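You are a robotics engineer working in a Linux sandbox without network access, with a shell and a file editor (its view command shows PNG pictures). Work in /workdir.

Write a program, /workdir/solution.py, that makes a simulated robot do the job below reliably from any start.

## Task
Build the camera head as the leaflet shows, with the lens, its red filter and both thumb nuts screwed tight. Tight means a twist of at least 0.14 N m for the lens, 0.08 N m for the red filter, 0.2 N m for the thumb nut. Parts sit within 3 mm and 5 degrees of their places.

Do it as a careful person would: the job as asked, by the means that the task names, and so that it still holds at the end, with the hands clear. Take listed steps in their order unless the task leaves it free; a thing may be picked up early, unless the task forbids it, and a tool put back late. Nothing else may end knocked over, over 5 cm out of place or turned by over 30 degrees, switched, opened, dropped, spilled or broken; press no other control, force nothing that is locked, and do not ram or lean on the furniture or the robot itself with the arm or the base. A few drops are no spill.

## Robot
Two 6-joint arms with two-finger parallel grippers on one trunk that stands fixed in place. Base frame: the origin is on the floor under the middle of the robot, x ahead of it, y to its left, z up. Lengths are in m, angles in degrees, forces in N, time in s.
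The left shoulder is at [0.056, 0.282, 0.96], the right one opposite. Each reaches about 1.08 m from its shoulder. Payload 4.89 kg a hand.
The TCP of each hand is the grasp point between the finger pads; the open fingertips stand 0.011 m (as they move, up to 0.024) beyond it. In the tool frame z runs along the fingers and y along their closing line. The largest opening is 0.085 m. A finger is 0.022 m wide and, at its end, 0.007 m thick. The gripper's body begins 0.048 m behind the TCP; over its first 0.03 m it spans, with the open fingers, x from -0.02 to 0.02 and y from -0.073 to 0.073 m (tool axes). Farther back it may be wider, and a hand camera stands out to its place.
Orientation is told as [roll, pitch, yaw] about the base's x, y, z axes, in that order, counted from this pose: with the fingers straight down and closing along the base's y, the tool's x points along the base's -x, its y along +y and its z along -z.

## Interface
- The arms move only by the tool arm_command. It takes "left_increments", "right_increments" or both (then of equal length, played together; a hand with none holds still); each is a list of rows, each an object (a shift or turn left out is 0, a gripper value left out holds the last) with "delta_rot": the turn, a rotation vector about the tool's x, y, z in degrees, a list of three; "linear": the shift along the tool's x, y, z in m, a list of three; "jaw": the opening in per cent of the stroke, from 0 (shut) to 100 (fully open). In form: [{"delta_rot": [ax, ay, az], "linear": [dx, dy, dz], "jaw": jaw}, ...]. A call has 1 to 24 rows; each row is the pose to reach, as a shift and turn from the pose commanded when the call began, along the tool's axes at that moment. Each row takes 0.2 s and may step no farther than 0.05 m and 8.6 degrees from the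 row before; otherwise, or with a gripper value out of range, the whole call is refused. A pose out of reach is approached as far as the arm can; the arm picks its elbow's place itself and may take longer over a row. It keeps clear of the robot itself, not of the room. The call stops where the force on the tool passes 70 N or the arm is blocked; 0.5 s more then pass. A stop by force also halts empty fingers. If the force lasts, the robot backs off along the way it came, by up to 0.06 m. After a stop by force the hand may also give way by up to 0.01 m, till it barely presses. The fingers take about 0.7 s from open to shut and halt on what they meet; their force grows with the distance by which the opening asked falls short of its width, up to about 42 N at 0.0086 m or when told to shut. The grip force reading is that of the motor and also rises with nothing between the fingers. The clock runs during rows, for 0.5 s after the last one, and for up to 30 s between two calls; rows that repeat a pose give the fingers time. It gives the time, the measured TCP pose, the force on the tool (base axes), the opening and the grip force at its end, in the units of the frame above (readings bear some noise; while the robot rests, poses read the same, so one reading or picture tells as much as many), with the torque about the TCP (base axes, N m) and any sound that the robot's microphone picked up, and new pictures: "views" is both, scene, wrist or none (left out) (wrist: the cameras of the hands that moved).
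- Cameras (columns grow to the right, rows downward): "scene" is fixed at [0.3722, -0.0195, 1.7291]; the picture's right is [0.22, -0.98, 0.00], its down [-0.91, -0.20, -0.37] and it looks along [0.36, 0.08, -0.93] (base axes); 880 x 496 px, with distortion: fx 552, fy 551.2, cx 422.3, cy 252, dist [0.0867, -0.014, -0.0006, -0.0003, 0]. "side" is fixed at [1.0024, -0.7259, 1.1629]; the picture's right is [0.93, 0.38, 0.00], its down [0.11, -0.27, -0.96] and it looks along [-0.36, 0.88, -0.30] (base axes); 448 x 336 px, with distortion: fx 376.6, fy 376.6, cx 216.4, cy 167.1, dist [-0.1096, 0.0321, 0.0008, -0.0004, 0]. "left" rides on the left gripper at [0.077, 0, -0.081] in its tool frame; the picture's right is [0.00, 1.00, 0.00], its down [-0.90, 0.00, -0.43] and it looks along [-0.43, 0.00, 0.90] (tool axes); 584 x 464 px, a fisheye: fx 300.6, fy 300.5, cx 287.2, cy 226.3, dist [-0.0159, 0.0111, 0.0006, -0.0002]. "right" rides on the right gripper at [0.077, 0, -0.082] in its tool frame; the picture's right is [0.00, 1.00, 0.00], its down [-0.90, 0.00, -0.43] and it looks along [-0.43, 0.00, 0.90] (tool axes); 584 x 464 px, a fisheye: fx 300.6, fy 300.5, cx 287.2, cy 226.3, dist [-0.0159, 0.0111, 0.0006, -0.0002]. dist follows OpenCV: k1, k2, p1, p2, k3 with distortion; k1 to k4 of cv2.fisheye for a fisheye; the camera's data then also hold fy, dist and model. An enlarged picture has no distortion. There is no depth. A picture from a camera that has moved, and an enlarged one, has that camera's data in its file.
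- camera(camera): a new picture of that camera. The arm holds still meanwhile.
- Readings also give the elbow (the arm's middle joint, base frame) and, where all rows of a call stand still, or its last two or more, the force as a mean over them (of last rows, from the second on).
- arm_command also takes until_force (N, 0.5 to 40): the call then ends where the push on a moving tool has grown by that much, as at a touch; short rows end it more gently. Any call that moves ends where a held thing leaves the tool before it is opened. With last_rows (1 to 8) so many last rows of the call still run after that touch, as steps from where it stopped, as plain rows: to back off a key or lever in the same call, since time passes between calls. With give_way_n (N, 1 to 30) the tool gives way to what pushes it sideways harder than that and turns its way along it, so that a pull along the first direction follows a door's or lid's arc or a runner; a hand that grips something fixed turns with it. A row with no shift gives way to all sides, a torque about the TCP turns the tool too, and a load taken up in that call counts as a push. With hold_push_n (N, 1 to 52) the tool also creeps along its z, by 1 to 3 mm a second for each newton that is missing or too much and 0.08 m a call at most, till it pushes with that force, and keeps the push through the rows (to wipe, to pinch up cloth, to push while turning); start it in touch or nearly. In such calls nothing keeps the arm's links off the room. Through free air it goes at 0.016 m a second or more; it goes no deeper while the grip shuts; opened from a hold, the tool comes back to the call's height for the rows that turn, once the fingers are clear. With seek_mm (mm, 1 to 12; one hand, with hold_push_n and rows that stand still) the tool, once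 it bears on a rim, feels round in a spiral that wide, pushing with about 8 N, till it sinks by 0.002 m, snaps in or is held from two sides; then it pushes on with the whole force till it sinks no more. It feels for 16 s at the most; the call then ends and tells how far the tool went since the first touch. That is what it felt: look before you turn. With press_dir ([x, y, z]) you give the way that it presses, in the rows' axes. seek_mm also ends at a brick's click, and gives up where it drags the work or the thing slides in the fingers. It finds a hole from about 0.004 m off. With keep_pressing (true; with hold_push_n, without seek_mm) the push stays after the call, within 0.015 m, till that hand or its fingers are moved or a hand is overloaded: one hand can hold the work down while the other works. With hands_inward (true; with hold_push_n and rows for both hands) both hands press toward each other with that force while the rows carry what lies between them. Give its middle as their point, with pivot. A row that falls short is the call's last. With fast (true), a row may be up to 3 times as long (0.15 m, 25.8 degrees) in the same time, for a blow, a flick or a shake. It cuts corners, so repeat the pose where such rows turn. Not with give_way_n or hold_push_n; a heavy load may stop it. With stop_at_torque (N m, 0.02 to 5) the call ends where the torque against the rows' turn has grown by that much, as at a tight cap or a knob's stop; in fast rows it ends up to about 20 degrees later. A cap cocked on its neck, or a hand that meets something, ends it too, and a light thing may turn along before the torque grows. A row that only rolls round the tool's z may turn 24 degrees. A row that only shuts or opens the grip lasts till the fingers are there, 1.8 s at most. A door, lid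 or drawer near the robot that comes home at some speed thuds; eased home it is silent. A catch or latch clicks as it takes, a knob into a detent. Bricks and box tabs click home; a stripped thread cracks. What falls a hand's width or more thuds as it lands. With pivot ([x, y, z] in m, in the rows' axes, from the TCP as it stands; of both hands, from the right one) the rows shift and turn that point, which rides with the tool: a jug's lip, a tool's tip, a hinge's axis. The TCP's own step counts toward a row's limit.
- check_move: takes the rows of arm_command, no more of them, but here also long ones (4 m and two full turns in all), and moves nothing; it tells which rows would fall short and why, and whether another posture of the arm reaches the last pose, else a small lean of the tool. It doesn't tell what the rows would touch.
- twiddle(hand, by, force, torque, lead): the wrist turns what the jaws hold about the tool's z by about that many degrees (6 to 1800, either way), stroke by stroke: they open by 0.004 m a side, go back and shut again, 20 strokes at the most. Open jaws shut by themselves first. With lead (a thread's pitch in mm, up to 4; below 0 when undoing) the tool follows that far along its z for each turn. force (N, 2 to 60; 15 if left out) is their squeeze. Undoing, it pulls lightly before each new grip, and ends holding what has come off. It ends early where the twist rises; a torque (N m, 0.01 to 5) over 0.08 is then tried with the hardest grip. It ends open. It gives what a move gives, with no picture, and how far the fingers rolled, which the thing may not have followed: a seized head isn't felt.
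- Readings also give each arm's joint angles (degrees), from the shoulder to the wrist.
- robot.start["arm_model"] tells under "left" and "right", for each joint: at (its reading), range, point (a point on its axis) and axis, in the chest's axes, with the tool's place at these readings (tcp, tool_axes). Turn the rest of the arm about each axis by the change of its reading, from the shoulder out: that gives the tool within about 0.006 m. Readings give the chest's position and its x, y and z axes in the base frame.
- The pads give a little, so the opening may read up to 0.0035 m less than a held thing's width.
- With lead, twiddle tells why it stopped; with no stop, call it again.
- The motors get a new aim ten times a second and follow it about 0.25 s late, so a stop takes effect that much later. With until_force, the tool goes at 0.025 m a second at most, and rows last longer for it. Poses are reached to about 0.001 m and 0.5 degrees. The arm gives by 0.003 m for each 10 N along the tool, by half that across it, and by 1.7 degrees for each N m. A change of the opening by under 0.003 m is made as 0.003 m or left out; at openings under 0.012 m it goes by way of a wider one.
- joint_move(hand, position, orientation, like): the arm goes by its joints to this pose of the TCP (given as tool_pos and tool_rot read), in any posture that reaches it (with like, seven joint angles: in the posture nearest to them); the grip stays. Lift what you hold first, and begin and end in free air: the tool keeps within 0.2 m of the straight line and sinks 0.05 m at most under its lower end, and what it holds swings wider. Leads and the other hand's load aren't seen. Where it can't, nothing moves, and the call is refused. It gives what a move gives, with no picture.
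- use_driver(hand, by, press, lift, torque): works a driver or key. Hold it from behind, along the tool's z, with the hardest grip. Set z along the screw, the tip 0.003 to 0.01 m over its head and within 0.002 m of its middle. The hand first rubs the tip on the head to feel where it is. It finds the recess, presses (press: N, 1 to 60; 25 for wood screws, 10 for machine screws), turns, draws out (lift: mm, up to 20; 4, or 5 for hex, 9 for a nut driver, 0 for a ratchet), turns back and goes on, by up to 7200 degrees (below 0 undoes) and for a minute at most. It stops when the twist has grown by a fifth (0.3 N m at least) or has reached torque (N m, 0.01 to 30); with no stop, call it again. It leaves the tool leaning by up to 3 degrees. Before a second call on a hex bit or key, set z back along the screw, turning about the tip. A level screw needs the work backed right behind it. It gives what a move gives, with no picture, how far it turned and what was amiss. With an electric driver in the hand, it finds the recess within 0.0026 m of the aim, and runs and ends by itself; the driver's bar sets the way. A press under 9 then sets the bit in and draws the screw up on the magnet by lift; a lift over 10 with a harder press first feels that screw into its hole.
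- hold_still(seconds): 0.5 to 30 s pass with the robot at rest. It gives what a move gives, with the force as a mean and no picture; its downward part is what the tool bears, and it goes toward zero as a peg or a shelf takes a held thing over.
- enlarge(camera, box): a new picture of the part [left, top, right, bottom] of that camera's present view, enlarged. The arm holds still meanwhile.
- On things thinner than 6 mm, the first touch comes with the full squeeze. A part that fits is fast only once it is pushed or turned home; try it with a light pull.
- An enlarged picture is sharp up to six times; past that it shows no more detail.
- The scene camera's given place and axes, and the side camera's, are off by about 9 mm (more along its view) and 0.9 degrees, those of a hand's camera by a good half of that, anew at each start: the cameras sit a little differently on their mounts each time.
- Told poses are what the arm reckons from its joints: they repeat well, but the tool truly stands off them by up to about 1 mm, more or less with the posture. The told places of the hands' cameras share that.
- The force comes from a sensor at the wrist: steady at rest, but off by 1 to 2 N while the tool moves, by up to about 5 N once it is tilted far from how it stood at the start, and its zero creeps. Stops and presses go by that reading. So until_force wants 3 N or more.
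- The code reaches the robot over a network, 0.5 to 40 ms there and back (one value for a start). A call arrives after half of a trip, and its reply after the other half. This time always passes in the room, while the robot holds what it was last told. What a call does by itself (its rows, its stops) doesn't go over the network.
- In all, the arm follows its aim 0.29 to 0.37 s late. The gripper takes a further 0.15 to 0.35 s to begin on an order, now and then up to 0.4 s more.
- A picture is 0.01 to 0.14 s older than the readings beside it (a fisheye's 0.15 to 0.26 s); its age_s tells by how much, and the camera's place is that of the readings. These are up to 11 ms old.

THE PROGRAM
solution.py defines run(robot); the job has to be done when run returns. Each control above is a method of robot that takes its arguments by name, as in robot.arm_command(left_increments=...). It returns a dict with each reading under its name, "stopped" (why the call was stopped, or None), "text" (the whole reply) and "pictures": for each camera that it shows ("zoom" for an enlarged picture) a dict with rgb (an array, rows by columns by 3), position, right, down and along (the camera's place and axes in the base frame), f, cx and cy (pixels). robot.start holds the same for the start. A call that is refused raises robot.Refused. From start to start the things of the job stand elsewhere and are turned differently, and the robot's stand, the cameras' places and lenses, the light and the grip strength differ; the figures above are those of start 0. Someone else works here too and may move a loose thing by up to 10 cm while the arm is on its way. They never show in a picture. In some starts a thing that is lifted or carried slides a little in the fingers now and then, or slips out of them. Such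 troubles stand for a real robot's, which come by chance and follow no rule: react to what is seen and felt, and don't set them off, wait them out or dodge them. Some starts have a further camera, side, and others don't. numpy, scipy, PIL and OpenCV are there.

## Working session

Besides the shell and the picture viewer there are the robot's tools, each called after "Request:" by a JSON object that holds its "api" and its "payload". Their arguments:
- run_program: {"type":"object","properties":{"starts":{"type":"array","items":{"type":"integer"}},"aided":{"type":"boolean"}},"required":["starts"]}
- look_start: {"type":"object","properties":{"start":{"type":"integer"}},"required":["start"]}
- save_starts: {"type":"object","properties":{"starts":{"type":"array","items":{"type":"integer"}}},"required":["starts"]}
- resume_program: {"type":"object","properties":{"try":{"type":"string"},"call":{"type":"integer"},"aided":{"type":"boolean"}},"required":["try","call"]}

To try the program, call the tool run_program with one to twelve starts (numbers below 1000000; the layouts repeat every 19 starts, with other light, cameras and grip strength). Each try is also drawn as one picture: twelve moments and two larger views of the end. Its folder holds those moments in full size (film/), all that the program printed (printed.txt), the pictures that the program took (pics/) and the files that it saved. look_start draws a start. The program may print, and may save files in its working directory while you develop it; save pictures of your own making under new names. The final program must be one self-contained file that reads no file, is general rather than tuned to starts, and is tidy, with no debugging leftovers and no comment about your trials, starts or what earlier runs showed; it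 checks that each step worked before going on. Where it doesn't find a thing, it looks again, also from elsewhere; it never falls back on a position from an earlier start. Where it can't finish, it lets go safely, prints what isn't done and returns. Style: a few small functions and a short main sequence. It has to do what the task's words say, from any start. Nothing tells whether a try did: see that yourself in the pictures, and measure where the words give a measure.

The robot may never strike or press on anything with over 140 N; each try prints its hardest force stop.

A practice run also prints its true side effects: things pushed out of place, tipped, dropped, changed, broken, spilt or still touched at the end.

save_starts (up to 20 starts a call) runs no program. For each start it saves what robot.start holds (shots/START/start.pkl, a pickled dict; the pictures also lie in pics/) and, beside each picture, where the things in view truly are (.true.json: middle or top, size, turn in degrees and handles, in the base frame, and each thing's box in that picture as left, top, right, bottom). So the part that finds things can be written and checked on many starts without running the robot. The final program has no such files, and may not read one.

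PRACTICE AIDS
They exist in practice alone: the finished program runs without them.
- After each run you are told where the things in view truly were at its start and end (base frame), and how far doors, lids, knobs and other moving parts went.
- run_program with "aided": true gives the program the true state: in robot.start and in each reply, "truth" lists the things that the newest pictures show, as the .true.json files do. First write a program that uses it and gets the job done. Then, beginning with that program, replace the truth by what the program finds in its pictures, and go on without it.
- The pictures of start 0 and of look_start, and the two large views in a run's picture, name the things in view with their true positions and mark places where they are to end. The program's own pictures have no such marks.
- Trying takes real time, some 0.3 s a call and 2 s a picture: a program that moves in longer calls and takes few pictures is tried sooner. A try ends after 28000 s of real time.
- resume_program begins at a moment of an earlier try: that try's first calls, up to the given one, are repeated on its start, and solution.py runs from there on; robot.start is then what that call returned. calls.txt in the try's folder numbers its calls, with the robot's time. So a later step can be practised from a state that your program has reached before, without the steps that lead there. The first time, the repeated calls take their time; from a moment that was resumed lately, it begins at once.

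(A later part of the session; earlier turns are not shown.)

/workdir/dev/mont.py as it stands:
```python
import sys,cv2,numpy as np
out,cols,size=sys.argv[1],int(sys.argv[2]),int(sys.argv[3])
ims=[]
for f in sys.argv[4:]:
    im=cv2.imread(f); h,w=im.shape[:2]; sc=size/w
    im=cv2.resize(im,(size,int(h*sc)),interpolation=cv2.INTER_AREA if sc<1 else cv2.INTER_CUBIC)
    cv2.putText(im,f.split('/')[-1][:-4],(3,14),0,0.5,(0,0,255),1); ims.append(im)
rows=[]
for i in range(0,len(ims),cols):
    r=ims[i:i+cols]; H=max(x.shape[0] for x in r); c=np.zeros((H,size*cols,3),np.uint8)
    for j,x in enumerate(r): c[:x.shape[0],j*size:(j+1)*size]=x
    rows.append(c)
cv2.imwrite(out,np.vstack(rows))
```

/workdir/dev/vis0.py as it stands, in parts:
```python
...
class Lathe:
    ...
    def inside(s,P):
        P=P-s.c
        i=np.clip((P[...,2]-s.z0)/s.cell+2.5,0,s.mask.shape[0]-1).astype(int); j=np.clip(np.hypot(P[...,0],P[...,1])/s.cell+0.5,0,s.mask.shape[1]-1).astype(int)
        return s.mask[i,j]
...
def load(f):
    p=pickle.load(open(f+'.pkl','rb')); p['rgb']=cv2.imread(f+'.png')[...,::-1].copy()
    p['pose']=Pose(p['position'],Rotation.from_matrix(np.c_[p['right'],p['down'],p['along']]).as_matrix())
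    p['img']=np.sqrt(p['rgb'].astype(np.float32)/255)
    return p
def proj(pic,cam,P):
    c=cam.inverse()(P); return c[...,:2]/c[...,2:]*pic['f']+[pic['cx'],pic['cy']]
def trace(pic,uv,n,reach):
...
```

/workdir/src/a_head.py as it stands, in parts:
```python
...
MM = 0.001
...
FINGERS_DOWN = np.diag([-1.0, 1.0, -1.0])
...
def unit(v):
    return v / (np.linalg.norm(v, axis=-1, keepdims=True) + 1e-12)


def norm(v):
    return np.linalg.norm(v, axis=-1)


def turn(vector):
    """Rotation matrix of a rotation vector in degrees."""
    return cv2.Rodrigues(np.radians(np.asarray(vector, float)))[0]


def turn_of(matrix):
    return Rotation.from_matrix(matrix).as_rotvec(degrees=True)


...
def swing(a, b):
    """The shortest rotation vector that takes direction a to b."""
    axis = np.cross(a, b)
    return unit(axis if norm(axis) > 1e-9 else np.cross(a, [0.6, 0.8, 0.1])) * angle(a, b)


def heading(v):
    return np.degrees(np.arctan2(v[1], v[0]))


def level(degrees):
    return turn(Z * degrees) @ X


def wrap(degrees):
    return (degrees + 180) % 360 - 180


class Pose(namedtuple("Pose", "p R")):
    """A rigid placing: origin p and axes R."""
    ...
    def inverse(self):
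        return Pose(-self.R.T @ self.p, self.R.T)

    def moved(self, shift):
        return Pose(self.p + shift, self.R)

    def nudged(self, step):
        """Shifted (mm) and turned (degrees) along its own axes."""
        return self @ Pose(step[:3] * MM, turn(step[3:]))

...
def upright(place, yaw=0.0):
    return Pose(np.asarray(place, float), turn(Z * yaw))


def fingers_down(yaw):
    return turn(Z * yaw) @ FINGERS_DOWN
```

View /workdir/dev/v.png

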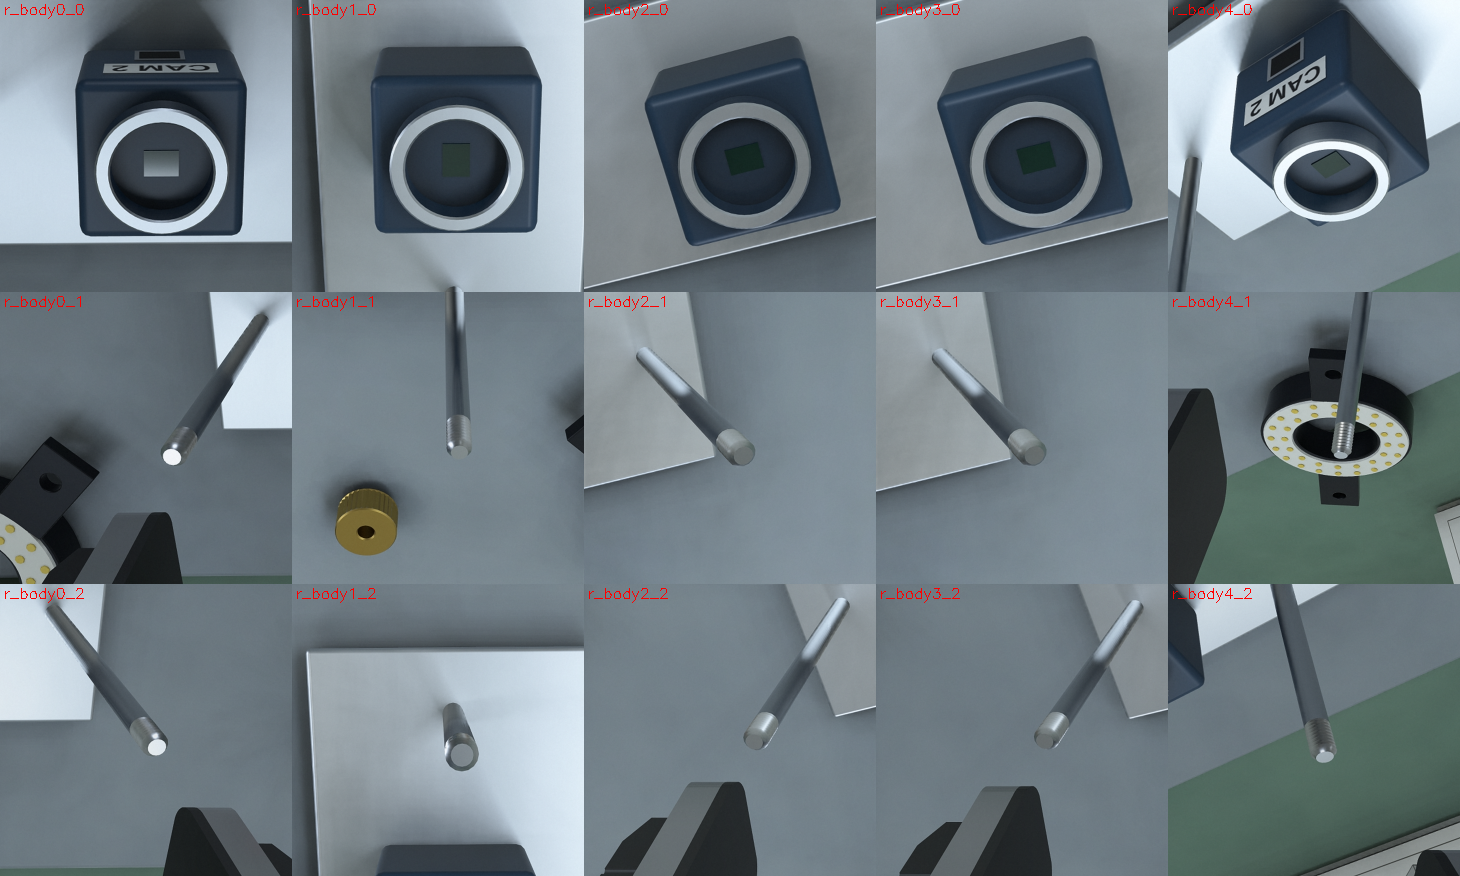

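```bash
cd /workdir; cat > dev/cal0.py <<'EOF'
exec(open('/workdir/dev/vis0.py').read())
from scipy.optimize import least_squares
D='/workdir/runs/004_start0/'
names=[f[:-4] for f in sorted(glob.glob(D+'r_body[0124]_?.pkl'))]
pics=[load(f) for f in names]
a=np.linspace(0,2*np.pi,80,endpoint=False)
def circ(r,z,x=0): return np.c_[x+r*np.cos(a),r*np.sin(a),z+0*a]*MM
T=np.c_[-np.sin(a),np.cos(a),0*a]
def pts(k,d):
    if k==0: return np.vstack([circ(d[0],d[2]),circ(d[1],d[2])]),np.vstack([T,T])
    return circ(d[3],d[4],d[5]*(1 if k==1 else -1)),T
d0=np.array([16,13.3,50,2,113,60.])
def search(pic,uv,n,R=70):
    g=cv2.GaussianBlur(pic['img'],(0,0),1.5); gx=cv2.Sobel(g,-1,1,0)/8; gy=cv2.Sobel(g,-1,0,1)/8
    best=[]
    dd=np.array(list(product(range(-R,R,1),repeat=2)))
    q=np.clip(np.round(uv[None]+dd[:,None]).astype(int),0,583)
    m=norm(gx[q[...,1],q[...,0]]*n[:,:1]+gy[q[...,1],q[...,0]]*n[:,1:])
    return dd[(m/(m+0.01)).mean(1).argmax()]
for mode in ['cam','tool']:
  def cam(p,x):
    c=p['pose']
    if mode=='tool':
        Rm=np.c_[[0,1,0],[-.9026,0,-.4305],[-.4305,0,.9026]]; Rt=c.R@Rm.T
        c=Pose(p['tool_p']+Rt@[0.077,0,-0.0815],c.R)
    return c.nudged(x[:6])
  def body(x): return upright([0.742+x[6]*MM,0.094+x[7]*MM,0.75],-43+x[8])
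  x=np.r_[np.zeros(9),d0]
  for it,reach in enumerate([12,12,8,5,4,3,3]):
    obs=[]
    for nm,p in zip(names,pics):
        k=int(nm[-1]); P,Tn=pts(k,x[9:]); c=cam(p,x); uv=proj(p,c,body(x)(P)); t=unit(proj(p,c,body(x)(P+Tn*1e-5))-uv); n=t[:,::-1]*[1,-1]
        if it==0: uv=uv+search(p,uv,n)
        off,w=trace(p,uv,n,reach if k==0 else min(reach,6)); obs.append((p,k,uv+off[:,None]*n,n,w))
    def res(x,split=False):
        r=[np.sum((proj(p,cam(p,x),body(x)(pts(k,x[9:])[0]))-u)*n,1)*w for p,k,u,n,w in obs]
        return r if split else np.r_[np.concatenate(r),x[:3]*0.1,x[3:6]*1]
    s=least_squares(res,x,loss='soft_l1',f_scale=1); x=s.x
  print(mode,np.round(x,2)); print([round(float(np.sqrt(np.mean(r**2))),2) for r in res(x,True)])
  print('sd',np.round(np.sqrt(np.diag(np.linalg.inv(s.jac.T@s.jac))),2))
ims=[]
for nm,p in zip(names,pics):
    k=int(nm[-1]); uv=proj(p,cam(p,x),body(x)(pts(k,x[9:])[0])); im=p['rgb'][...,::-1].copy(); c=uv.mean(0).astype(int); h=160 if k==0 else 50; sc=160/h
    im=cv2.resize(im[c[1]-h:c[1]+h,c[0]-h:c[0]+h],(320,320))
    for u in uv[::2]: cv2.circle(im,tuple(((u-c+h+0.5)*sc-0.5).round().astype(int)),1,(0,0,255),-1)
    ims.append(im)
cv2.imwrite('/workdir/dev/v.png',np.vstack([np.hstack(ims[i::3]) for i in range(3)]))
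EOF
python3 dev/cal0.py
```

```text
cam [-3.3200e+00 -2.0800e+00  7.0000e-02 -8.0000e-02 -9.0000e-02  1.5000e-01
  3.5000e-01 -3.0000e-01  1.2000e-01  1.6710e+01  1.2890e+01  5.7600e+01
  1.9700e+00  1.1244e+02  5.9010e+01]
[0.98, 0.26, 0.29, 0.86, 0.36, 0.71, 0.49, 0.88, 0.93, 0.6, 0.66, 0.25]
sd [0.06 0.06 0.58 0.02 0.02 0.04 0.01 0.01 0.04 0.04 0.03 0.07 0.01 0.15
 0.16]
tool [-2.9900e+00 -2.4600e+00 -6.0000e-01 -9.0000e-02 -2.0000e-01  2.0000e-01
  3.4000e-01  5.0000e-01  6.0000e-02  1.6830e+01  1.2950e+01  5.6820e+01
  1.9900e+00  1.1192e+02  5.9460e+01]
[0.99, 0.22, 0.16, 0.74, 0.33, 0.17, 0.34, 0.78, 0.56, 0.58, 0.39, 0.15]
sd [0.06 0.06 0.53 0.02 0.01 0.03 0.01 0.01 0.04 0.04 0.03 0.07 0.01 0.14
 0.14]
```

View /workdir/dev/v.png

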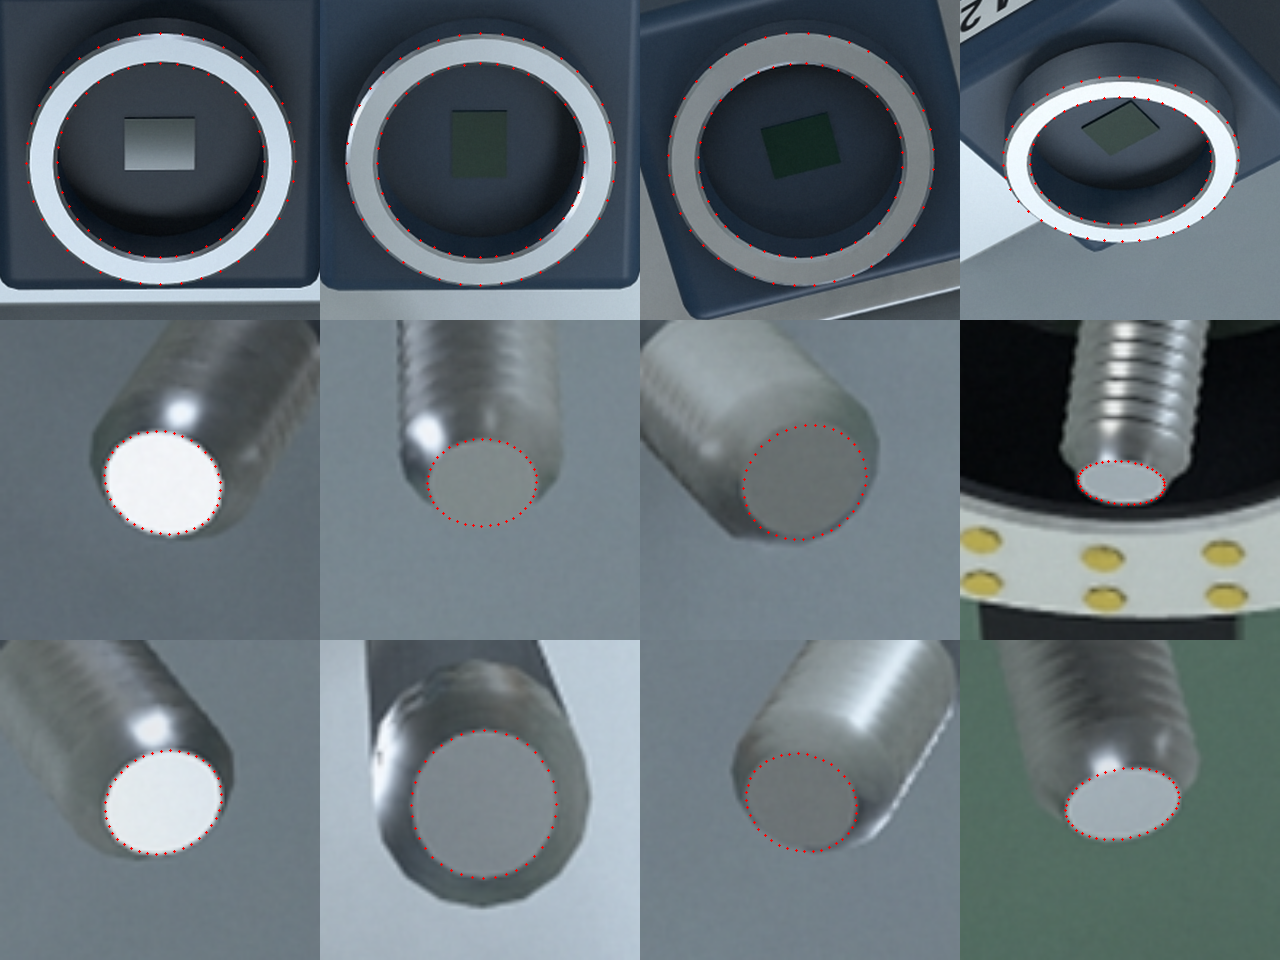

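```bash
cd /workdir; cat > src/c_hand.py <<'EOF'

# ---------------------------------------------------------------- the arms

UPPER_ARM, FOREARM, WRIST_SIDE, WRIST_LINK, WRIST_TO_TCP = 0.425, 0.392, 0.134, 0.1, 0.242
STROKE = 0.085
LENS_TILT = np.radians(25.5)
CAMERA_MOUNT = Pose(np.array([0.077, 0, -0.0815]),
                    np.c_[Y, [-np.cos(LENS_TILT), 0, -np.sin(LENS_TILT)], [-np.sin(LENS_TILT), 0, np.cos(LENS_TILT)]])


def fingertip(opening):
    """How far the fingertips stand beyond the TCP; they swing on an arc."""
    return np.sqrt(0.057 ** 2 - (opening / 2 - 0.005) ** 2) - 0.0322


class Hand:
    def __init__(self, robot, side):
        self.robot, self.side = robot, side
        self.sign = 1 if side == "left" else -1
        self.shoulder = np.add(robot.start["arm_model"][side]["point"][0], robot.start["chest position"])
        self.fisheye = robot.start["pictures"][side]
        self.mount = CAMERA_MOUNT
        self.read(robot.start)

    def read(self, reply):
        own = lambda name: np.array(reply[f"{self.side}_{name}"])
        self.tool = Pose(own("tool_pos"), Rotation.from_euler("xyz", own("tool_rot"), True).as_matrix() @ FINGERS_DOWN)
        self.opening, self.force, self.moment = float(own("gripper_width")), own("wrist_force"), own("moment")
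        return reply

    def posture(self, tool):
        """Elbow, wrist points and wrist roll for a tool pose, or None out of reach."""
        wrist = tool.p - WRIST_TO_TCP * tool.axis
        ray = wrist - self.shoulder
        if norm(ray[:2]) < 0.2:
            return None
        facing = heading(ray) + self.sign * np.degrees(np.arcsin(WRIST_SIDE / norm(ray[:2])))
        across = level(facing + 90)
        link = np.cross(tool.axis, across)
        if norm(link) < 0.3:
            return None
        link = unit(link)
        bend = wrist - WRIST_LINK * link
        knee = bend + self.sign * WRIST_SIDE * across
        span = norm(knee - self.shoulder)
        roll = np.degrees(np.arctan2(link @ tool.R[:, 1], -link @ tool.R[:, 0]))
        if not 0.2 < span < UPPER_ARM + FOREARM - 0.008 or abs(roll) > 168:
            return None
        line = (knee - self.shoulder) / span
        along = (span ** 2 + UPPER_ARM ** 2 - FOREARM ** 2) / (2 * span)
        elbow = self.shoulder + along * line + np.sqrt(UPPER_ARM ** 2 - along ** 2) * np.cross(line, across)
        return elbow, knee, bend, wrist, roll

    def split(self, tool):
        """A tool pose as place, lean and yaw, the yaw counted as the wrist has to wind."""
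        lean = swing(-Z, tool.axis)
        yaw = heading(-(turn(-lean) @ tool.R)[:, 0])
        ahead = heading(tool.p - WRIST_TO_TCP * tool.axis - self.shoulder) + self.sign * 12
        return np.r_[tool.p, lean, ahead + wrap(yaw - ahead)]

    def path(self, start, goal, step=0.035):
        """Tool poses from start to goal, eased in and out."""
        a, b = self.split(start), self.split(goal)
        count = max(norm(b[:3] - a[:3]) / step, (norm(b[3:6] - a[3:6]) + abs(b[6] - a[6])) / 8)
        pace = np.minimum(np.arange(1, int(count) + 4), 2.0)
        pace = np.minimum(pace, pace[::-1])
        mixes = [a + (b - a) * share for share in np.cumsum(pace) / pace.sum()]
        return [Pose(m[:3], turn(m[3:6]) @ fingers_down(m[6])) for m in mixes]

    def command(self, rows, **options):
        return self.read(self.robot.arm_command(**{f"{self.side}_increments": rows}, **options))

    def play(self, poses, **options):
        for first in range(0, len(poses), 22):
            back = self.tool.inverse()
            steps = [back @ pose for pose in poses[first:first + 22]]
            rows = [{"linear": s.p.tolist(), "delta_rot": turn_of(s.R).tolist()} for s in steps]
            reply = self.command(rows + rows[-1:] * 2, **options)
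            if reply["stopped"]:
                break
        return reply

    def move(self, goal, step=0.035, **options):
        return self.play(self.path(self.tool, goal, step), **options)

    def rest(self, seconds=0.5):
        return self.read(self.robot.hold_still(seconds=seconds))

    def jaws(self, opening):
        return self.command([{"jaw": float(np.clip(opening / STROKE, 0, 1) * 100)}])

EOF
cat > dev/exp_common.py <<'EOF'
import pickle
def truth(reply,name,i=0):
    return [t for t in reply['truth'] if t['name']==name][i]
def brief(h,r,tag=''):
    print(tag,'t',r['clock'],'p',np.round(h.tool.p*1000,1),r[h.side+'_tool_rot'],'F',h.force,'M',h.moment,'w',h.opening,'gf',r[h.side+'_gripper_force'],'stopped',r['stopped'],'|',' / '.join(l for l in r['text'].split('\n') if not l.startswith(('left_','right_','chest','clock')) and 'joints allow' not in l))
def fish(h,P):
    c=(h.tool@h.mount).inverse()(P); r=norm(c[:2])+1e-9; t=np.arctan2(r,c[2]); f=h.fisheye
    return np.array([f['cx'],f['cy']])+c[:2]/r*t*f['f']
def shot(h,P,rad,name):
    u,v=fish(h,P); half=max(49,300*rad/norm(P-(h.tool@h.mount).p))
    box=np.clip([u-half,v-half*.79,u+half,v+half*.79],0,[584,464,584,464]).astype(int).tolist()
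    z=h.robot.enlarge(camera=h.side,box=box)['pictures']['zoom']
    z['tool_p'],z['tool_R']=h.tool; z['side']=h.side; z['w']=h.opening
    cv2.imwrite(name+'.png',z['rgb'][...,::-1]); pickle.dump({k:v for k,v in z.items() if k!='rgb'},open(name+'.pkl','wb'))
    return z
def look_pose(P,az,el,dist):
    R=turn(Z*az)@turn(-Y*(el-25.5))@FINGERS_DOWN
    return Pose(np.array(P)-R@CAMERA_MOUNT.axis*dist-R@CAMERA_MOUNT.p,R)
def travel(h,goal,z=0.93):
    if h.tool.p[2]<z: h.move(Pose(np.r_[h.tool.p[:2],z],h.tool.R))
    h.move(Pose(np.r_[goal.p[:2],max(z,goal.p[2])],goal.R)); r=h.move(goal)
    if norm(h.tool.p-goal.p)>0.002: brief(h,r,'SHORT')
    return r
EOF
cat > dev/exp1.py <<'EOF'
def run(robot):
    get=lambda n,i=0:np.array(truth(robot.start,n,i)['centre'])
    L=Hand(robot,'left');R=Hand(robot,'right')
    for h in (L,R): print(h.posture(h.tool))
    def views(A,nm,P,rad,vs,extra=()):
        for i,(az,el,d) in enumerate(vs):
            g=look_pose(P,az,el,d)
            if not A.posture(g) or not A.posture(Pose(np.r_[g.p[:2],max(0.93,g.p[2])],g.R)): print('skip',nm,i); continue
            r=travel(A,g); print(nm,i,r[A.side+'_joint angles'],round(A.posture(A.tool)[-1],1),np.round((A.tool.p-g.p)*1000,1))
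            shot(A,P,rad,f'{A.side[0]}_{nm}{i}')
            for j,(Q,r) in enumerate(extra): shot(A,Q,r,f'{A.side[0]}_{nm}{i}_{j}')
    B=get('camera body'); e=level(-43)
    ex=[(B,0.03),(B+0.06*e+[0,0,0.05],0.02),(B-0.06*e+[0,0,0.05],0.02)]
    L.move(Pose(np.array([0.45,0.5,1.1]),FINGERS_DOWN))
    travel(R,Pose(np.array([0.6,-0.05,0.93]),FINGERS_DOWN))
    t=robot.camera(camera='scene'); lens=np.array(truth(t,'lens')['centre']); print(lens)
    views(R,'lens',lens,0.03,[(0,25,0.17),(90,25,0.17),(-90,25,0.17),(10,55,0.2)])
    views(R,'nut',get('thumb nut'),0.02,[(0,25,0.16),(90,25,0.16),(-90,25,0.16),(40,65,0.19)])
    views(R,'filt',get('red filter'),0.025,[(0,25,0.16),(90,25,0.16),(-90,25,0.16),(50,68,0.19)])
    views(R,'body',B,0.1,[(47,20,0.22),(-43,20,0.22),(137,20,0.22),(47,55,0.25),(10,45,0.25)],ex)
    views(R,'ring',get('ring light'),0.085,[(30,50,0.25),(70,50,0.25),(20,62,0.3)])
    # fingertips
    for w in (0.085,0.06,0.04,0.025,0.0):
        travel(R,Pose(np.array([0.76,-0.13,0.79]),fingers_down(40)),0.93 if w==0.085 else 0.79); R.jaws(w)
        r=R.move(R.tool.moved(-Z*0.035),until_force=3); brief(R,r,'touch'); brief(R,R.rest())
    travel(R,Pose(np.array([0.55,-0.05,0.97]),fingers_down(90))); R.jaws(0.085)
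    views(L,'hand',R.tool.p+[0,-0.02,0.07],0.15,[(-90,80,0.3)])
    R.jaws(0.025); shot(L,R.tool.p+[0,-0.02,0.07],0.15,'l_hand1')
    R.move(Pose(R.tool.p,fingers_down(0)));shot(L,R.tool.p+[0,-0.02,0.07],0.15,'l_hand2')
    R.move(Pose(np.array([0.45,-0.5,1.1]),FINGERS_DOWN))
    views(L,'body',B,0.1,[(47,20,0.22),(-43,20,0.22),(-133,20,0.22),(0,50,0.25)],ex)
    views(L,'spac',get('spacer')+[0,0,0.02],0.06,[(0,25,0.2),(90,25,0.2),(-90,25,0.2),(47,60,0.22)],[(get('spacer')+[0,0,0.04],0.01)])
    views(L,'ring',get('ring light'),0.085,[(-30,50,0.25),(-70,50,0.25)])
EOF
cat src/a_head.py src/c_hand.py dev/exp_common.py dev/exp1.py > solution.py
```

```text
(no output)
```

Request:
{"api": "run_program", "payload": {"starts": [0], "aided": true}}

```text
start 0: the program ran to its end; ended at 328 s after 203 calls; force stops 0; side effects: none; picture: runs/005_start0/film.png
truly, at the start (base frame, m): camera body middle [0.742, 0.094, 0.806], turned -43.0 degrees; ring light middle [0.946, 0.047, 0.759], turned 4.0 degrees; spacer middle [0.648, 0.243, 0.793], turned -43.0 degrees; spacer middle [0.597, 0.29, 0.793], turned -43.0 degrees; lens middle [0.651, -0.047, 0.768], turned -87.0 degrees; red filter middle [0.495, 0.082, 0.756], turned -88.0 degrees; thumb nut middle [0.602, 0.016, 0.757], turned 64.0 degrees; thumb nut middle [0.858, -0.059, 0.757], turned -167.0 degrees; camera kit board middle [0.712, 0.061, 0.754], turned -43.0 degrees
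truly, at the end (base frame, m): camera body middle [0.742, 0.094, 0.806], turned -43.0 degrees; ring light middle [0.946, 0.047, 0.759], turned 4.0 degrees; spacer middle [0.648, 0.243, 0.793], turned -43.0 degrees; spacer middle [0.597, 0.29, 0.793], turned -43.0 degrees; lens middle [0.648, -0.047, 0.768], turned -178.0 degrees; red filter middle [0.495, 0.082, 0.756], turned -88.0 degrees; thumb nut middle [0.602, 0.016, 0.757], turned 64.0 degrees; thumb nut middle [0.858, -0.059, 0.757], turned -167.0 degrees; leaflet middle [0.974, 0.324, 0.873], turned -42.0 degrees; camera kit board middle [0.712, 0.061, 0.754], turned -43.0 degrees
h t 202.8 p [ 759.5 -130.3  772.3] [-0.2, 0.3, 40.4] F [0.3 0.1 1.1] M [-0.01  0.05 -0.01] w 0.0403 gf 0.1 stopped stopped in row 3 (right hand): the force on the tool changed by as much as was asked; the commanded pose now lies on the row's line, as far along as the tool got | stopped in row 3 (right hand): the force on the tool changed by as much as was asked; the commanded pose now lies on the row's line, as far along as the tool got
 t 203.8 p [ 759.5 -130.3  772.4] [-0.3, 0.3, 40.4] F [ 0.2 -0.1  0.9] M [-0.03  0.08  0.01] w 0.0403 gf 0.0 stopped None | 
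touch t 211.5 p [ 759.6 -130.3  773.6] [-0.1, -0.3, 39.9] F [-0.2 -0.2  1.1] M [-0.01  0.03  0.  ] w 0.0252 gf 0.0 stopped stopped in row 3 (right hand): the force on the tool changed by as much as was asked; the commanded pose now lies on the row's line, as far along as the tool got | stopped in row 3 (right hand): the force on the tool changed by as much as was asked; the commanded pose now lies on the row's line, as far along as the tool got
 t 212.6 p [ 759.6 -130.3  773.6] [-0.1, -0.4, 39.9] F [0.1 0.1 0.6] M [-0.03  0.   -0.01] w 0.0252 gf 0.1 stopped None | 
touch t 220.3 p [ 760.2 -129.9  773.8] [-0.3, 0.3, 40.4] F [0.4 0.1 0.6] M [-0.02  0.03 -0.02] w 0.0 gf 31.1 stopped stopped in row 3 (right hand): the force on the tool changed by as much as was asked; the commanded pose now lies on the row's line, as far along as the tool got | stopped in row 3 (right hand): the force on the tool changed by as much as was asked; the commanded pose now lies on the row's line, as far along as the tool got
 t 221.3 p [ 760.3 -129.9  773.8] [-0.3, 0.3, 40.4] F [-0.1  0.3  0.2] M [-0.03  0.03 -0.01] w 0.0 gf 31.6 stopped None | 
hand 0 [-3.0, 1.9, 0.0, 107.4, 105.1, 35.6, -95.3] 95.3 [0.5 0.3 0. ]
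body 0 [14.1, 39.9, 0.0, 67.3, 105.0, 85.0, 61.1] -61.1 [-0.3  0.1  0.7]
body 1 [16.0, 41.7, 0.0, 63.5, 100.3, 92.6, -26.8] 26.9 [0.4 0.2 0.7]
body 2 [16.4, 39.1, 0.0, 70.0, 111.5, 94.7, -116.7] 116.7 [-0.6  0.2  0.4]
body 3 [20.3, 24.3, 0.0, 103.8, 151.4, 98.4, 18.6] -18.6 [-0.6  0.7  0.3]
spac 0 [4.1, 21.6, 0.0, 99.1, 120.0, 89.9, 4.3] -4.4 [ 0.1  0.3 -0.1]
spac 1 [4.8, 22.5, 0.0, 98.0, 120.6, 89.4, 94.9] -94.9 [-0.4 -0.3 -0.2]
spac 2 [3.6, 22.2, 0.0, 98.3, 120.3, 90.4, -86.4] 86.4 [ 0.4 -0.  -0.4]
spac 3 [23.5, 22.4, 0.0, 112.5, 147.7, 122.4, 66.8] -66.8 [-0.1 -0.4 -0.1]
ring 0 [11.1, 49.4, 0.0, 67.6, 140.2, 82.3, -17.4] 17.4 [ 0.4  0.2 -0.2]
ring 1 [4.3, 57.6, 0.0, 48.8, 117.2, 67.8, -63.8] 63.9 [ 0.3  0.1 -0.7]
```

```bash
cd /workdir/runs/005*; head -32 printed.txt | cut -c1-170; python3 /workdir/dev/mont.py /workdir/dev/v.png 4 400 r_lens0.png r_lens3.png r_nut3.png r_filt3.png r_ring0.png r_ring2.png l_spac3.png l_spac0_0.png l_hand0.png l_hand1.png l_hand2.png r_body3.png
```

```text
(array([0.11636797, 0.41846421, 1.38114256]), array([0.50588667, 0.40785149, 1.33840438]), array([0.5022371 , 0.27390119, 1.33840438]), array([0.6022    , 0.27117763, 1.3
(array([ 0.1613975 , -0.40080892,  1.37218055]), array([ 0.54366358, -0.32845901,  1.3242    ]), array([ 0.51874435, -0.19679644,  1.3242    ]), array([ 0.617 , -0.1782, 
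[ 0.651 -0.047  0.768]
lens 0 [20.9, 38.1, 0.0, 84.6, 122.2, 89.5, 20.9] 20.9 [0.3 0.5 0.2]
lens 1 [21.7, 37.8, 0.0, 85.3, 123.3, 90.4, -68.2] -68.2 [ 0.8  0.1 -0.2]
lens 2 [20.7, 37.1, 0.0, 86.6, 123.8, 89.4, 110.6] 110.6 [0.2 0.4 0.4]
lens 3 [25.1, 29.2, 0.0, 115.2, 173.2, 97.6, 13.0] 13.0 [-0.2 -0.2  0.1]
nut 0 [27.3, 39.6, 0.0, 85.5, 124.6, 89.9, 27.1] 27.2 [ 0.7 -0.6  0.1]
nut 1 [28.5, 39.5, 0.0, 85.6, 124.4, 90.3, -61.7] -61.7 [-0.3 -0.2 -0.3]
nut 2 [26.8, 37.8, 0.0, 88.9, 127.1, 89.2, 116.8] 116.8 [-0.2 -0.1  0.2]
nut 3 [22.0, 33.9, 0.0, 124.2, 196.0, 78.4, -14.4] -14.3 [-0.  -0.   0.4]
filt 0 [36.9, 35.9, 0.0, 92.3, 127.9, 89.7, 37.0] 37.0 [-0.3  0.1 -0. ]
filt 1 [38.2, 36.2, 0.0, 91.8, 127.6, 90.3, -51.9] -51.9 [0.2 0.8 0.1]
filt 2 [36.7, 34.5, 0.0, 95.2, 130.0, 89.4, 127.0] 127.0 [-0.5  0.8 -0.8]
filt 3 [30.8, 34.2, 0.0, 130.9, 205.9, 77.3, -14.8] -14.8 [ 0.2 -0.8  0.6]
body 0 [28.4, 60.3, 0.0, 29.1, 84.2, 91.8, -18.5] -18.5 [ 0.1  0.6 -0. ]
body 1 [26.9, 56.7, 0.0, 37.0, 91.8, 84.7, 70.0] 70.0 [-0.1  0.4  0.4]
body 2 [29.0, 55.7, 0.0, 39.8, 96.9, 95.0, -108.0] -107.9 [-0.6  0.3 -0.6]
body 3 [21.4, 32.3, 0.0, 95.0, 154.2, 77.4, -22.5] -22.5 [ 0.1 -0.3 -0.1]
body 4 [32.0, 37.2, 0.0, 78.6, 134.1, 97.3, 20.9] 20.9 [ 0.5  0.5 -0.3]
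ring 0 [17.7, 54.9, 0.0, 57.4, 136.4, 84.7, -11.3] -11.3 [-0.3  0.2 -0.4]
ring 1 [10.7, 63.1, 0.0, 38.1, 114.4, 69.4, -56.7] -56.7 [-0.  -0.   0.3]
ring 2 [20.2, 45.8, 0.0, 82.2, 164.4, 90.3, 0.1] 0.1 [-0.2 -0.6  0.1]
touch t 185.1 p [ 760.1 -130.4  760.7] [0.1, 0.1, 39.9] F [-0.3  0.3  0.7] M [ 0.02 -0.05  0.  ] w 0.0851 gf 0.1 stopped stopped in row 5 (right hand): the force on the t
 t 186.1 p [ 760.1 -130.5  760.7] [0.1, 0.1, 39.9] F [-0.8  0.7  1.1] M [-0.04 -0.07  0.  ] w 0.0851 gf 0.1 stopped None | 
touch t 194.0 p [ 760.6 -130.8  768.5] [0.0, -0.3, 39.9] F [ 0.1 -0.1  1.6] M [-0.03  0.02  0.  ] w 0.0605 gf 0.1 stopped stopped in row 4 (right hand): the force on the 
 t 195.0 p [ 760.5 -130.7  768.5] [-0.1, -0.4, 39.8] F [0.4 0.2 1. ] M [-0.05  0.    0.  ] w 0.0598 gf 0.0 stopped None | 
touch t 202.8 p [ 759.5 -130.3  772.3] [-0.2, 0.3, 40.4] F [0.3 0.1 1.1] M [-0.01  0.05 -0.01] w 0.0403 gf 0.1 stopped stopped in row 3 (right hand): the force on the too
 t 203.8 p [ 759.5 -130.3  772.4] [-0.3, 0.3, 40.4] F [ 0.2 -0.1  0.9] M [-0.03  0.08  0.01] w 0.0403 gf 0.0 stopped None | 
touch t 211.5 p [ 759.6 -130.3  773.6] [-0.1, -0.3, 39.9] F [-0.2 -0.2  1.1] M [-0.01  0.03  0.  ] w 0.0252 gf 0.0 stopped stopped in row 3 (right hand): the force on the
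 t 212.6 p [ 759.6 -130.3  773.6] [-0.1, -0.4, 39.9] F [0.1 0.1 0.6] M [-0.03  0.   -0.01] w 0.0252 gf 0.1 stopped None | 
touch t 220.3 p [ 760.2 -129.9  773.8] [-0.3, 0.3, 40.4] F [0.4 0.1 0.6] M [-0.02  0.03 -0.02] w 0.0 gf 31.1 stopped stopped in row 3 (right hand): the force on the tool 
```

View /workdir/dev/v.png

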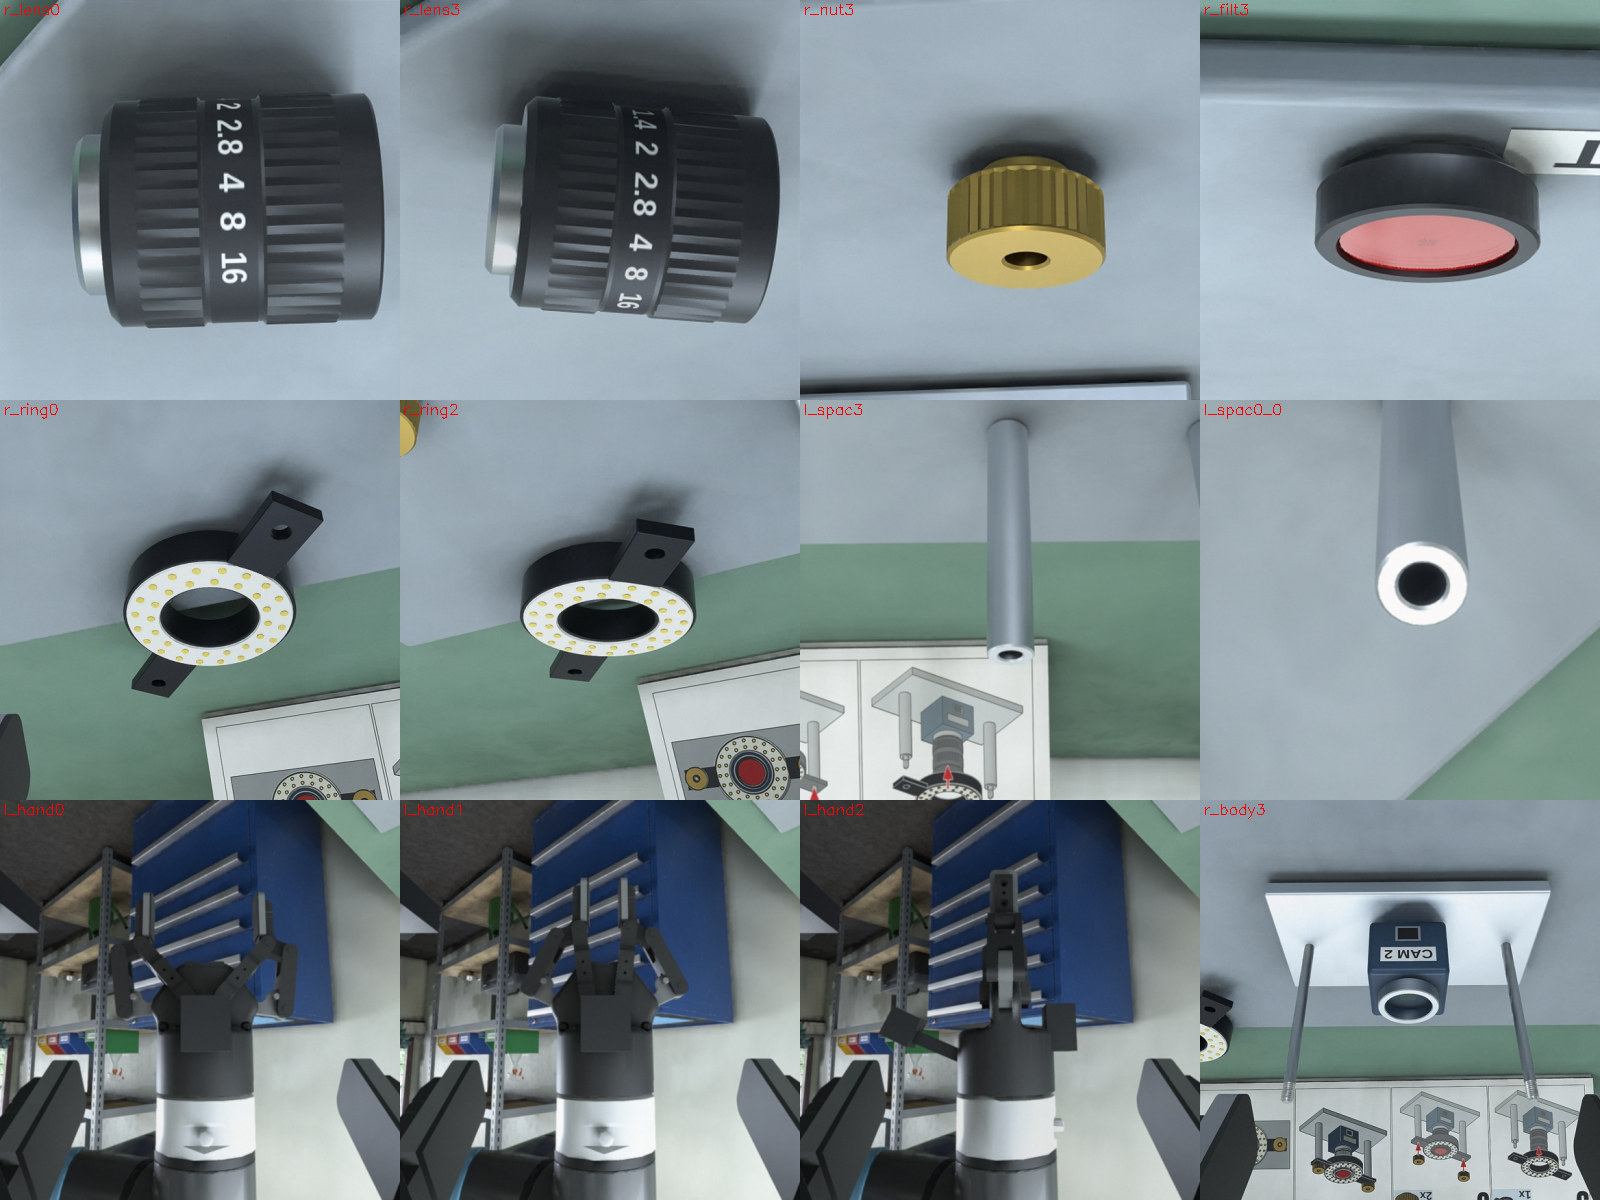

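```bash
cd /workdir; cat > dev/cal1.py <<'EOF'
exec(open('/workdir/dev/vis0.py').read())
from scipy.optimize import least_squares
np.set_printoptions(suppress=True,linewidth=200)
D='/workdir/runs/005_start0/'
a=np.linspace(0,2*np.pi,80,endpoint=False)
def circ(r,z,x=0): return np.c_[x+r*np.cos(a),r*np.sin(a),z+0*a]*MM
T=np.c_[-np.sin(a),np.cos(a),0*a]
def search(pic,uv,n,R=70):
    g=cv2.GaussianBlur(pic['img'],(0,0),1.5); gx=cv2.Sobel(g,-1,1,0)/8; gy=cv2.Sobel(g,-1,0,1)/8
    dd=np.array(list(product(range(-R,R,2),repeat=2)))
    q=np.clip(np.round(uv[None]+dd[:,None]).astype(int),0,583)
    m=norm(gx[q[...,1],q[...,0]]*n[:,:1]+gy[q[...,1],q[...,0]]*n[:,1:])
    return dd[(m/(m+0.01)).mean(1).argmax()]
def cam(p,x):
    c=p['pose']
    Rm=np.c_[[0,1,0],[-.9026,0,-.4305],[-.4305,0,.9026]]; Rt=c.R@Rm.T
    return Pose(p['tool_p']+Rt@[0.077,0,-0.0815],c.R).nudged(x[:6])
def pts(k,d):
    if k==0: return np.vstack([circ(d[0],d[2]),circ(d[1],d[2])]),np.vstack([T,T])
    return circ(d[3],113,60*(1 if k==1 else -1)),T
def normals(p,c,pose,P,Tn):
    uv=proj(p,c,pose(P)); t=unit(proj(p,c,pose(P+Tn*1e-5))-uv); return uv,t[:,::-1]*[1,-1]
CAL={}
for side in 'rl':
  names=[f[:-4] for f in sorted(glob.glob(D+side+'_body?_?.pkl'))]
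  pics=[load(f) for f in names]
  def body(x): return upright([0.742+x[6]*MM,0.094+x[7]*MM,0.75+x[13]*MM],-43+x[8])
  x=np.r_[np.zeros(9),17,13,57.5,2,0]
  for it,reach in enumerate([12,12,8,5,4,3,3]):
    obs=[]
    for nm,p in zip(names,pics):
        k=int(nm[-1]); uv,n=normals(p,cam(p,x),body(x),*pts(k,x[9:]))
        if it==0: uv=uv+search(p,uv,n)
        if it==1: uv=uv+search(p,uv,n,12)
        off,w=trace(p,uv,n,reach if k==0 else min(reach,6)); obs.append((p,k,uv+off[:,None]*n,n,w))
    def res(x,split=False):
        r=[np.sum((proj(p,cam(p,x),body(x)(pts(k,x[9:])[0]))-u)*n,1)*w for p,k,u,n,w in obs]
        return r if split else np.r_[np.concatenate(r),x[:3]*0.1,x[3:6]*1]
    s=least_squares(res,x,loss='cauchy',f_scale=3 if it<2 else 1); x=s.x
  print(side,np.round(x,2)); print([round(float(np.sqrt(np.mean(r**2))),2) for r in res(x,True)])
  CAL[side]=x[:6]
pickle.dump(CAL,open('/workdir/dev/cal.pkl','wb'))
EOF
python3 dev/cal1.py
cat > dev/dims.py <<'EOF'
src=open('/workdir/dev/cal1.py').read().split('CAL={}')[0]; exec(src)
CAL=pickle.load(open('/workdir/dev/cal.pkl','rb'))
parts={
'lens':([(0,0),(11.8,0),(12.6,0.8),(12.6,5),(15.8,5),(17,6.2),(17,43.5),(16.5,44),(15.3,44),(15.3,39),(0,39)],Pose(np.array([0.651,-0.047,0.7675])-level(93)*0.022,turn(swing(Z,level(93))))),
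'nut':([(3,0),(8,0),(8,3),(12,3),(12.5,3.5),(12.5,14.5),(12,15),(3.7,15),(3.1,14.4)],upright([0.602,0.016,0.75])),
'filt':([(0,0),(15,0),(15,3.5),(18,3.5),(18,11.5),(17.5,12),(14.5,12),(14.5,10.5),(0,10.5)],upright([0.495,0.082,0.75])),
'ring':([(22,0),(39,0),(39,17.5),(38,18),(22,18)],upright([0.946,0.047,0.75])),
'spac':([(3.5,0),(7,0),(7,85.5),(6.5,86),(4,86),(3.5,85.5)],upright([0.648,0.243,0.75])),
}
out=[]
for nm in sys.argv[1:]:
    prof,pose0=parts[nm]; prof=np.array(prof,float); N=len(prof)
    names=[f[:-4] for f in sorted(glob.glob(D+'?_'+nm+'*.pkl'))]; pics=[load(f) for f in names]
    if nm=='ring': pics=pics[2:]
    x=np.zeros(6+2*N)
    for it,reach in enumerate([14,10,6,5,4,3,3,3]):
        pr=prof+x[6:].reshape(-1,2); L=Lathe(pr); obs=[]
        for p in pics:
            c=cam(p,CAL[p['side'][0]]); pose=pose0.nudged(x[:6]); eye=pose.inverse()(c.p)
            P=np.vstack([circ(r,z) for r,z in pr]); Tn=np.tile(T,(N,1)); ray=unit(eye-P)
            vis=~L.inside(P[:,None]+ray[:,None]*np.geomspace(0.3*MM,0.1,60)[:,None]).any(1)&(norm(P[:,:2])>0.001)
            uv,n=normals(p,c,pose,P[vis],Tn[vis]); off,w=trace(p,uv,n,reach); obs.append((p,c,vis,uv+off[:,None]*n,n,w))
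        def res(x):
            P=np.vstack([circ(r,z) for r,z in prof+x[6:].reshape(-1,2)]); pose=pose0.nudged(x[:6])
            return np.r_[np.concatenate([np.sum((proj(p,c,pose(P[v]))-u)*n,1)*w for p,c,v,u,n,w in obs]),x[6:]*(100 if it<2 else 1),x[:6]*[.1,.1,.1,1,1,1]*(1 if nm=='lens' else [1,1,10,10,10,1])]
        x=least_squares(res,x,loss='soft_l1').x
    print(nm,np.round(x[:6],2),np.round(prof+x[6:].reshape(-1,2),1).tolist())
    row=[]
    for p,c,v,u,n,w in (obs*2)[:2]+obs[-1:]:
        P=np.vstack([circ(r,z) for r,z in prof+x[6:].reshape(-1,2)]); uv=proj(p,c,pose0.nudged(x[:6])(P[v])); im=(p['img'][...,::-1]*255).astype(np.uint8).copy()
        for q in uv: cv2.circle(im,tuple(q.round().astype(int)),0,(0,0,255),-1)
        m=np.clip(uv.mean(0).astype(int),220,364); row.append(im[m[1]-220:m[1]+220,m[0]-220:m[0]+220])
    out.append(np.hstack(row))
cv2.imwrite('/workdir/dev/v.png',np.vstack(out))
EOF
python3 dev/dims.py ring spac;python3 dev/dims.py lens nut filt
```

```text
r [-3.08 -2.24 -3.21 -0.11 -0.18  0.22  0.44  0.55  0.04 16.99 13.04 57.38  2.    0.02]
[1.19, 0.44, 0.36, 0.83, 0.55, 0.28, 0.65, 0.13, 0.79, 0.56, 0.99, 0.3, 0.69, 0.64, 0.25]
l [-4.03  2.26  3.09 -0.63  0.29  0.18  0.59  0.49  0.44 16.93 13.07 57.38  2.01  0.76]
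[0.98, 0.37, 1.52, 1.35, 0.71, 0.43, 1.07, 0.65, 0.86, 0.85, 0.47, 0.41]
ring [-0.01 -0.34 -0.07  0.39 -0.11 -0.02] [[21.7, 0.4], [38.8, 0.5], [37.5, 17.6], [37.5, 17.6], [22.2, 17.4]]
spac [ 0.77  0.25  0.17  0.16 -0.25  0.01] [[3.5, -0.0], [7.4, 0.7], [6.9, 85.6], [6.8, 85.6], [3.5, 85.7], [3.5, 85.7]]
lens [-0.87  0.23 -0.03 -0.17  1.37  0.06] [[-0.0, -0.0], [12.5, 0.3], [12.5, 0.3], [12.5, 5.3], [16.0, 3.8], [17.5, 5.3], [17.1, 44.0], [17.1, 44.0], [15.3, 44.0], [15.3, 40.0], [0.0, 39.0]]
nut [-0.13 -0.08  0.07  0.02  0.07  0.  ] [[4.1, -1.4], [7.4, 0.4], [8.0, 3.0], [12.0, 2.9], [12.6, 4.5], [12.6, 14.5], [12.0, 15.1], [3.9, 15.1], [3.5, 14.2]]
filt [-0.49  0.43 -0.24  0.21 -0.04 -0.  ] [[0.0, 0.0], [13.9, -0.2], [15.0, 3.5], [17.9, 3.5], [17.8, 11.6], [17.8, 11.6], [14.4, 12.1], [14.3, 10.6], [0.0, 10.5]]
```

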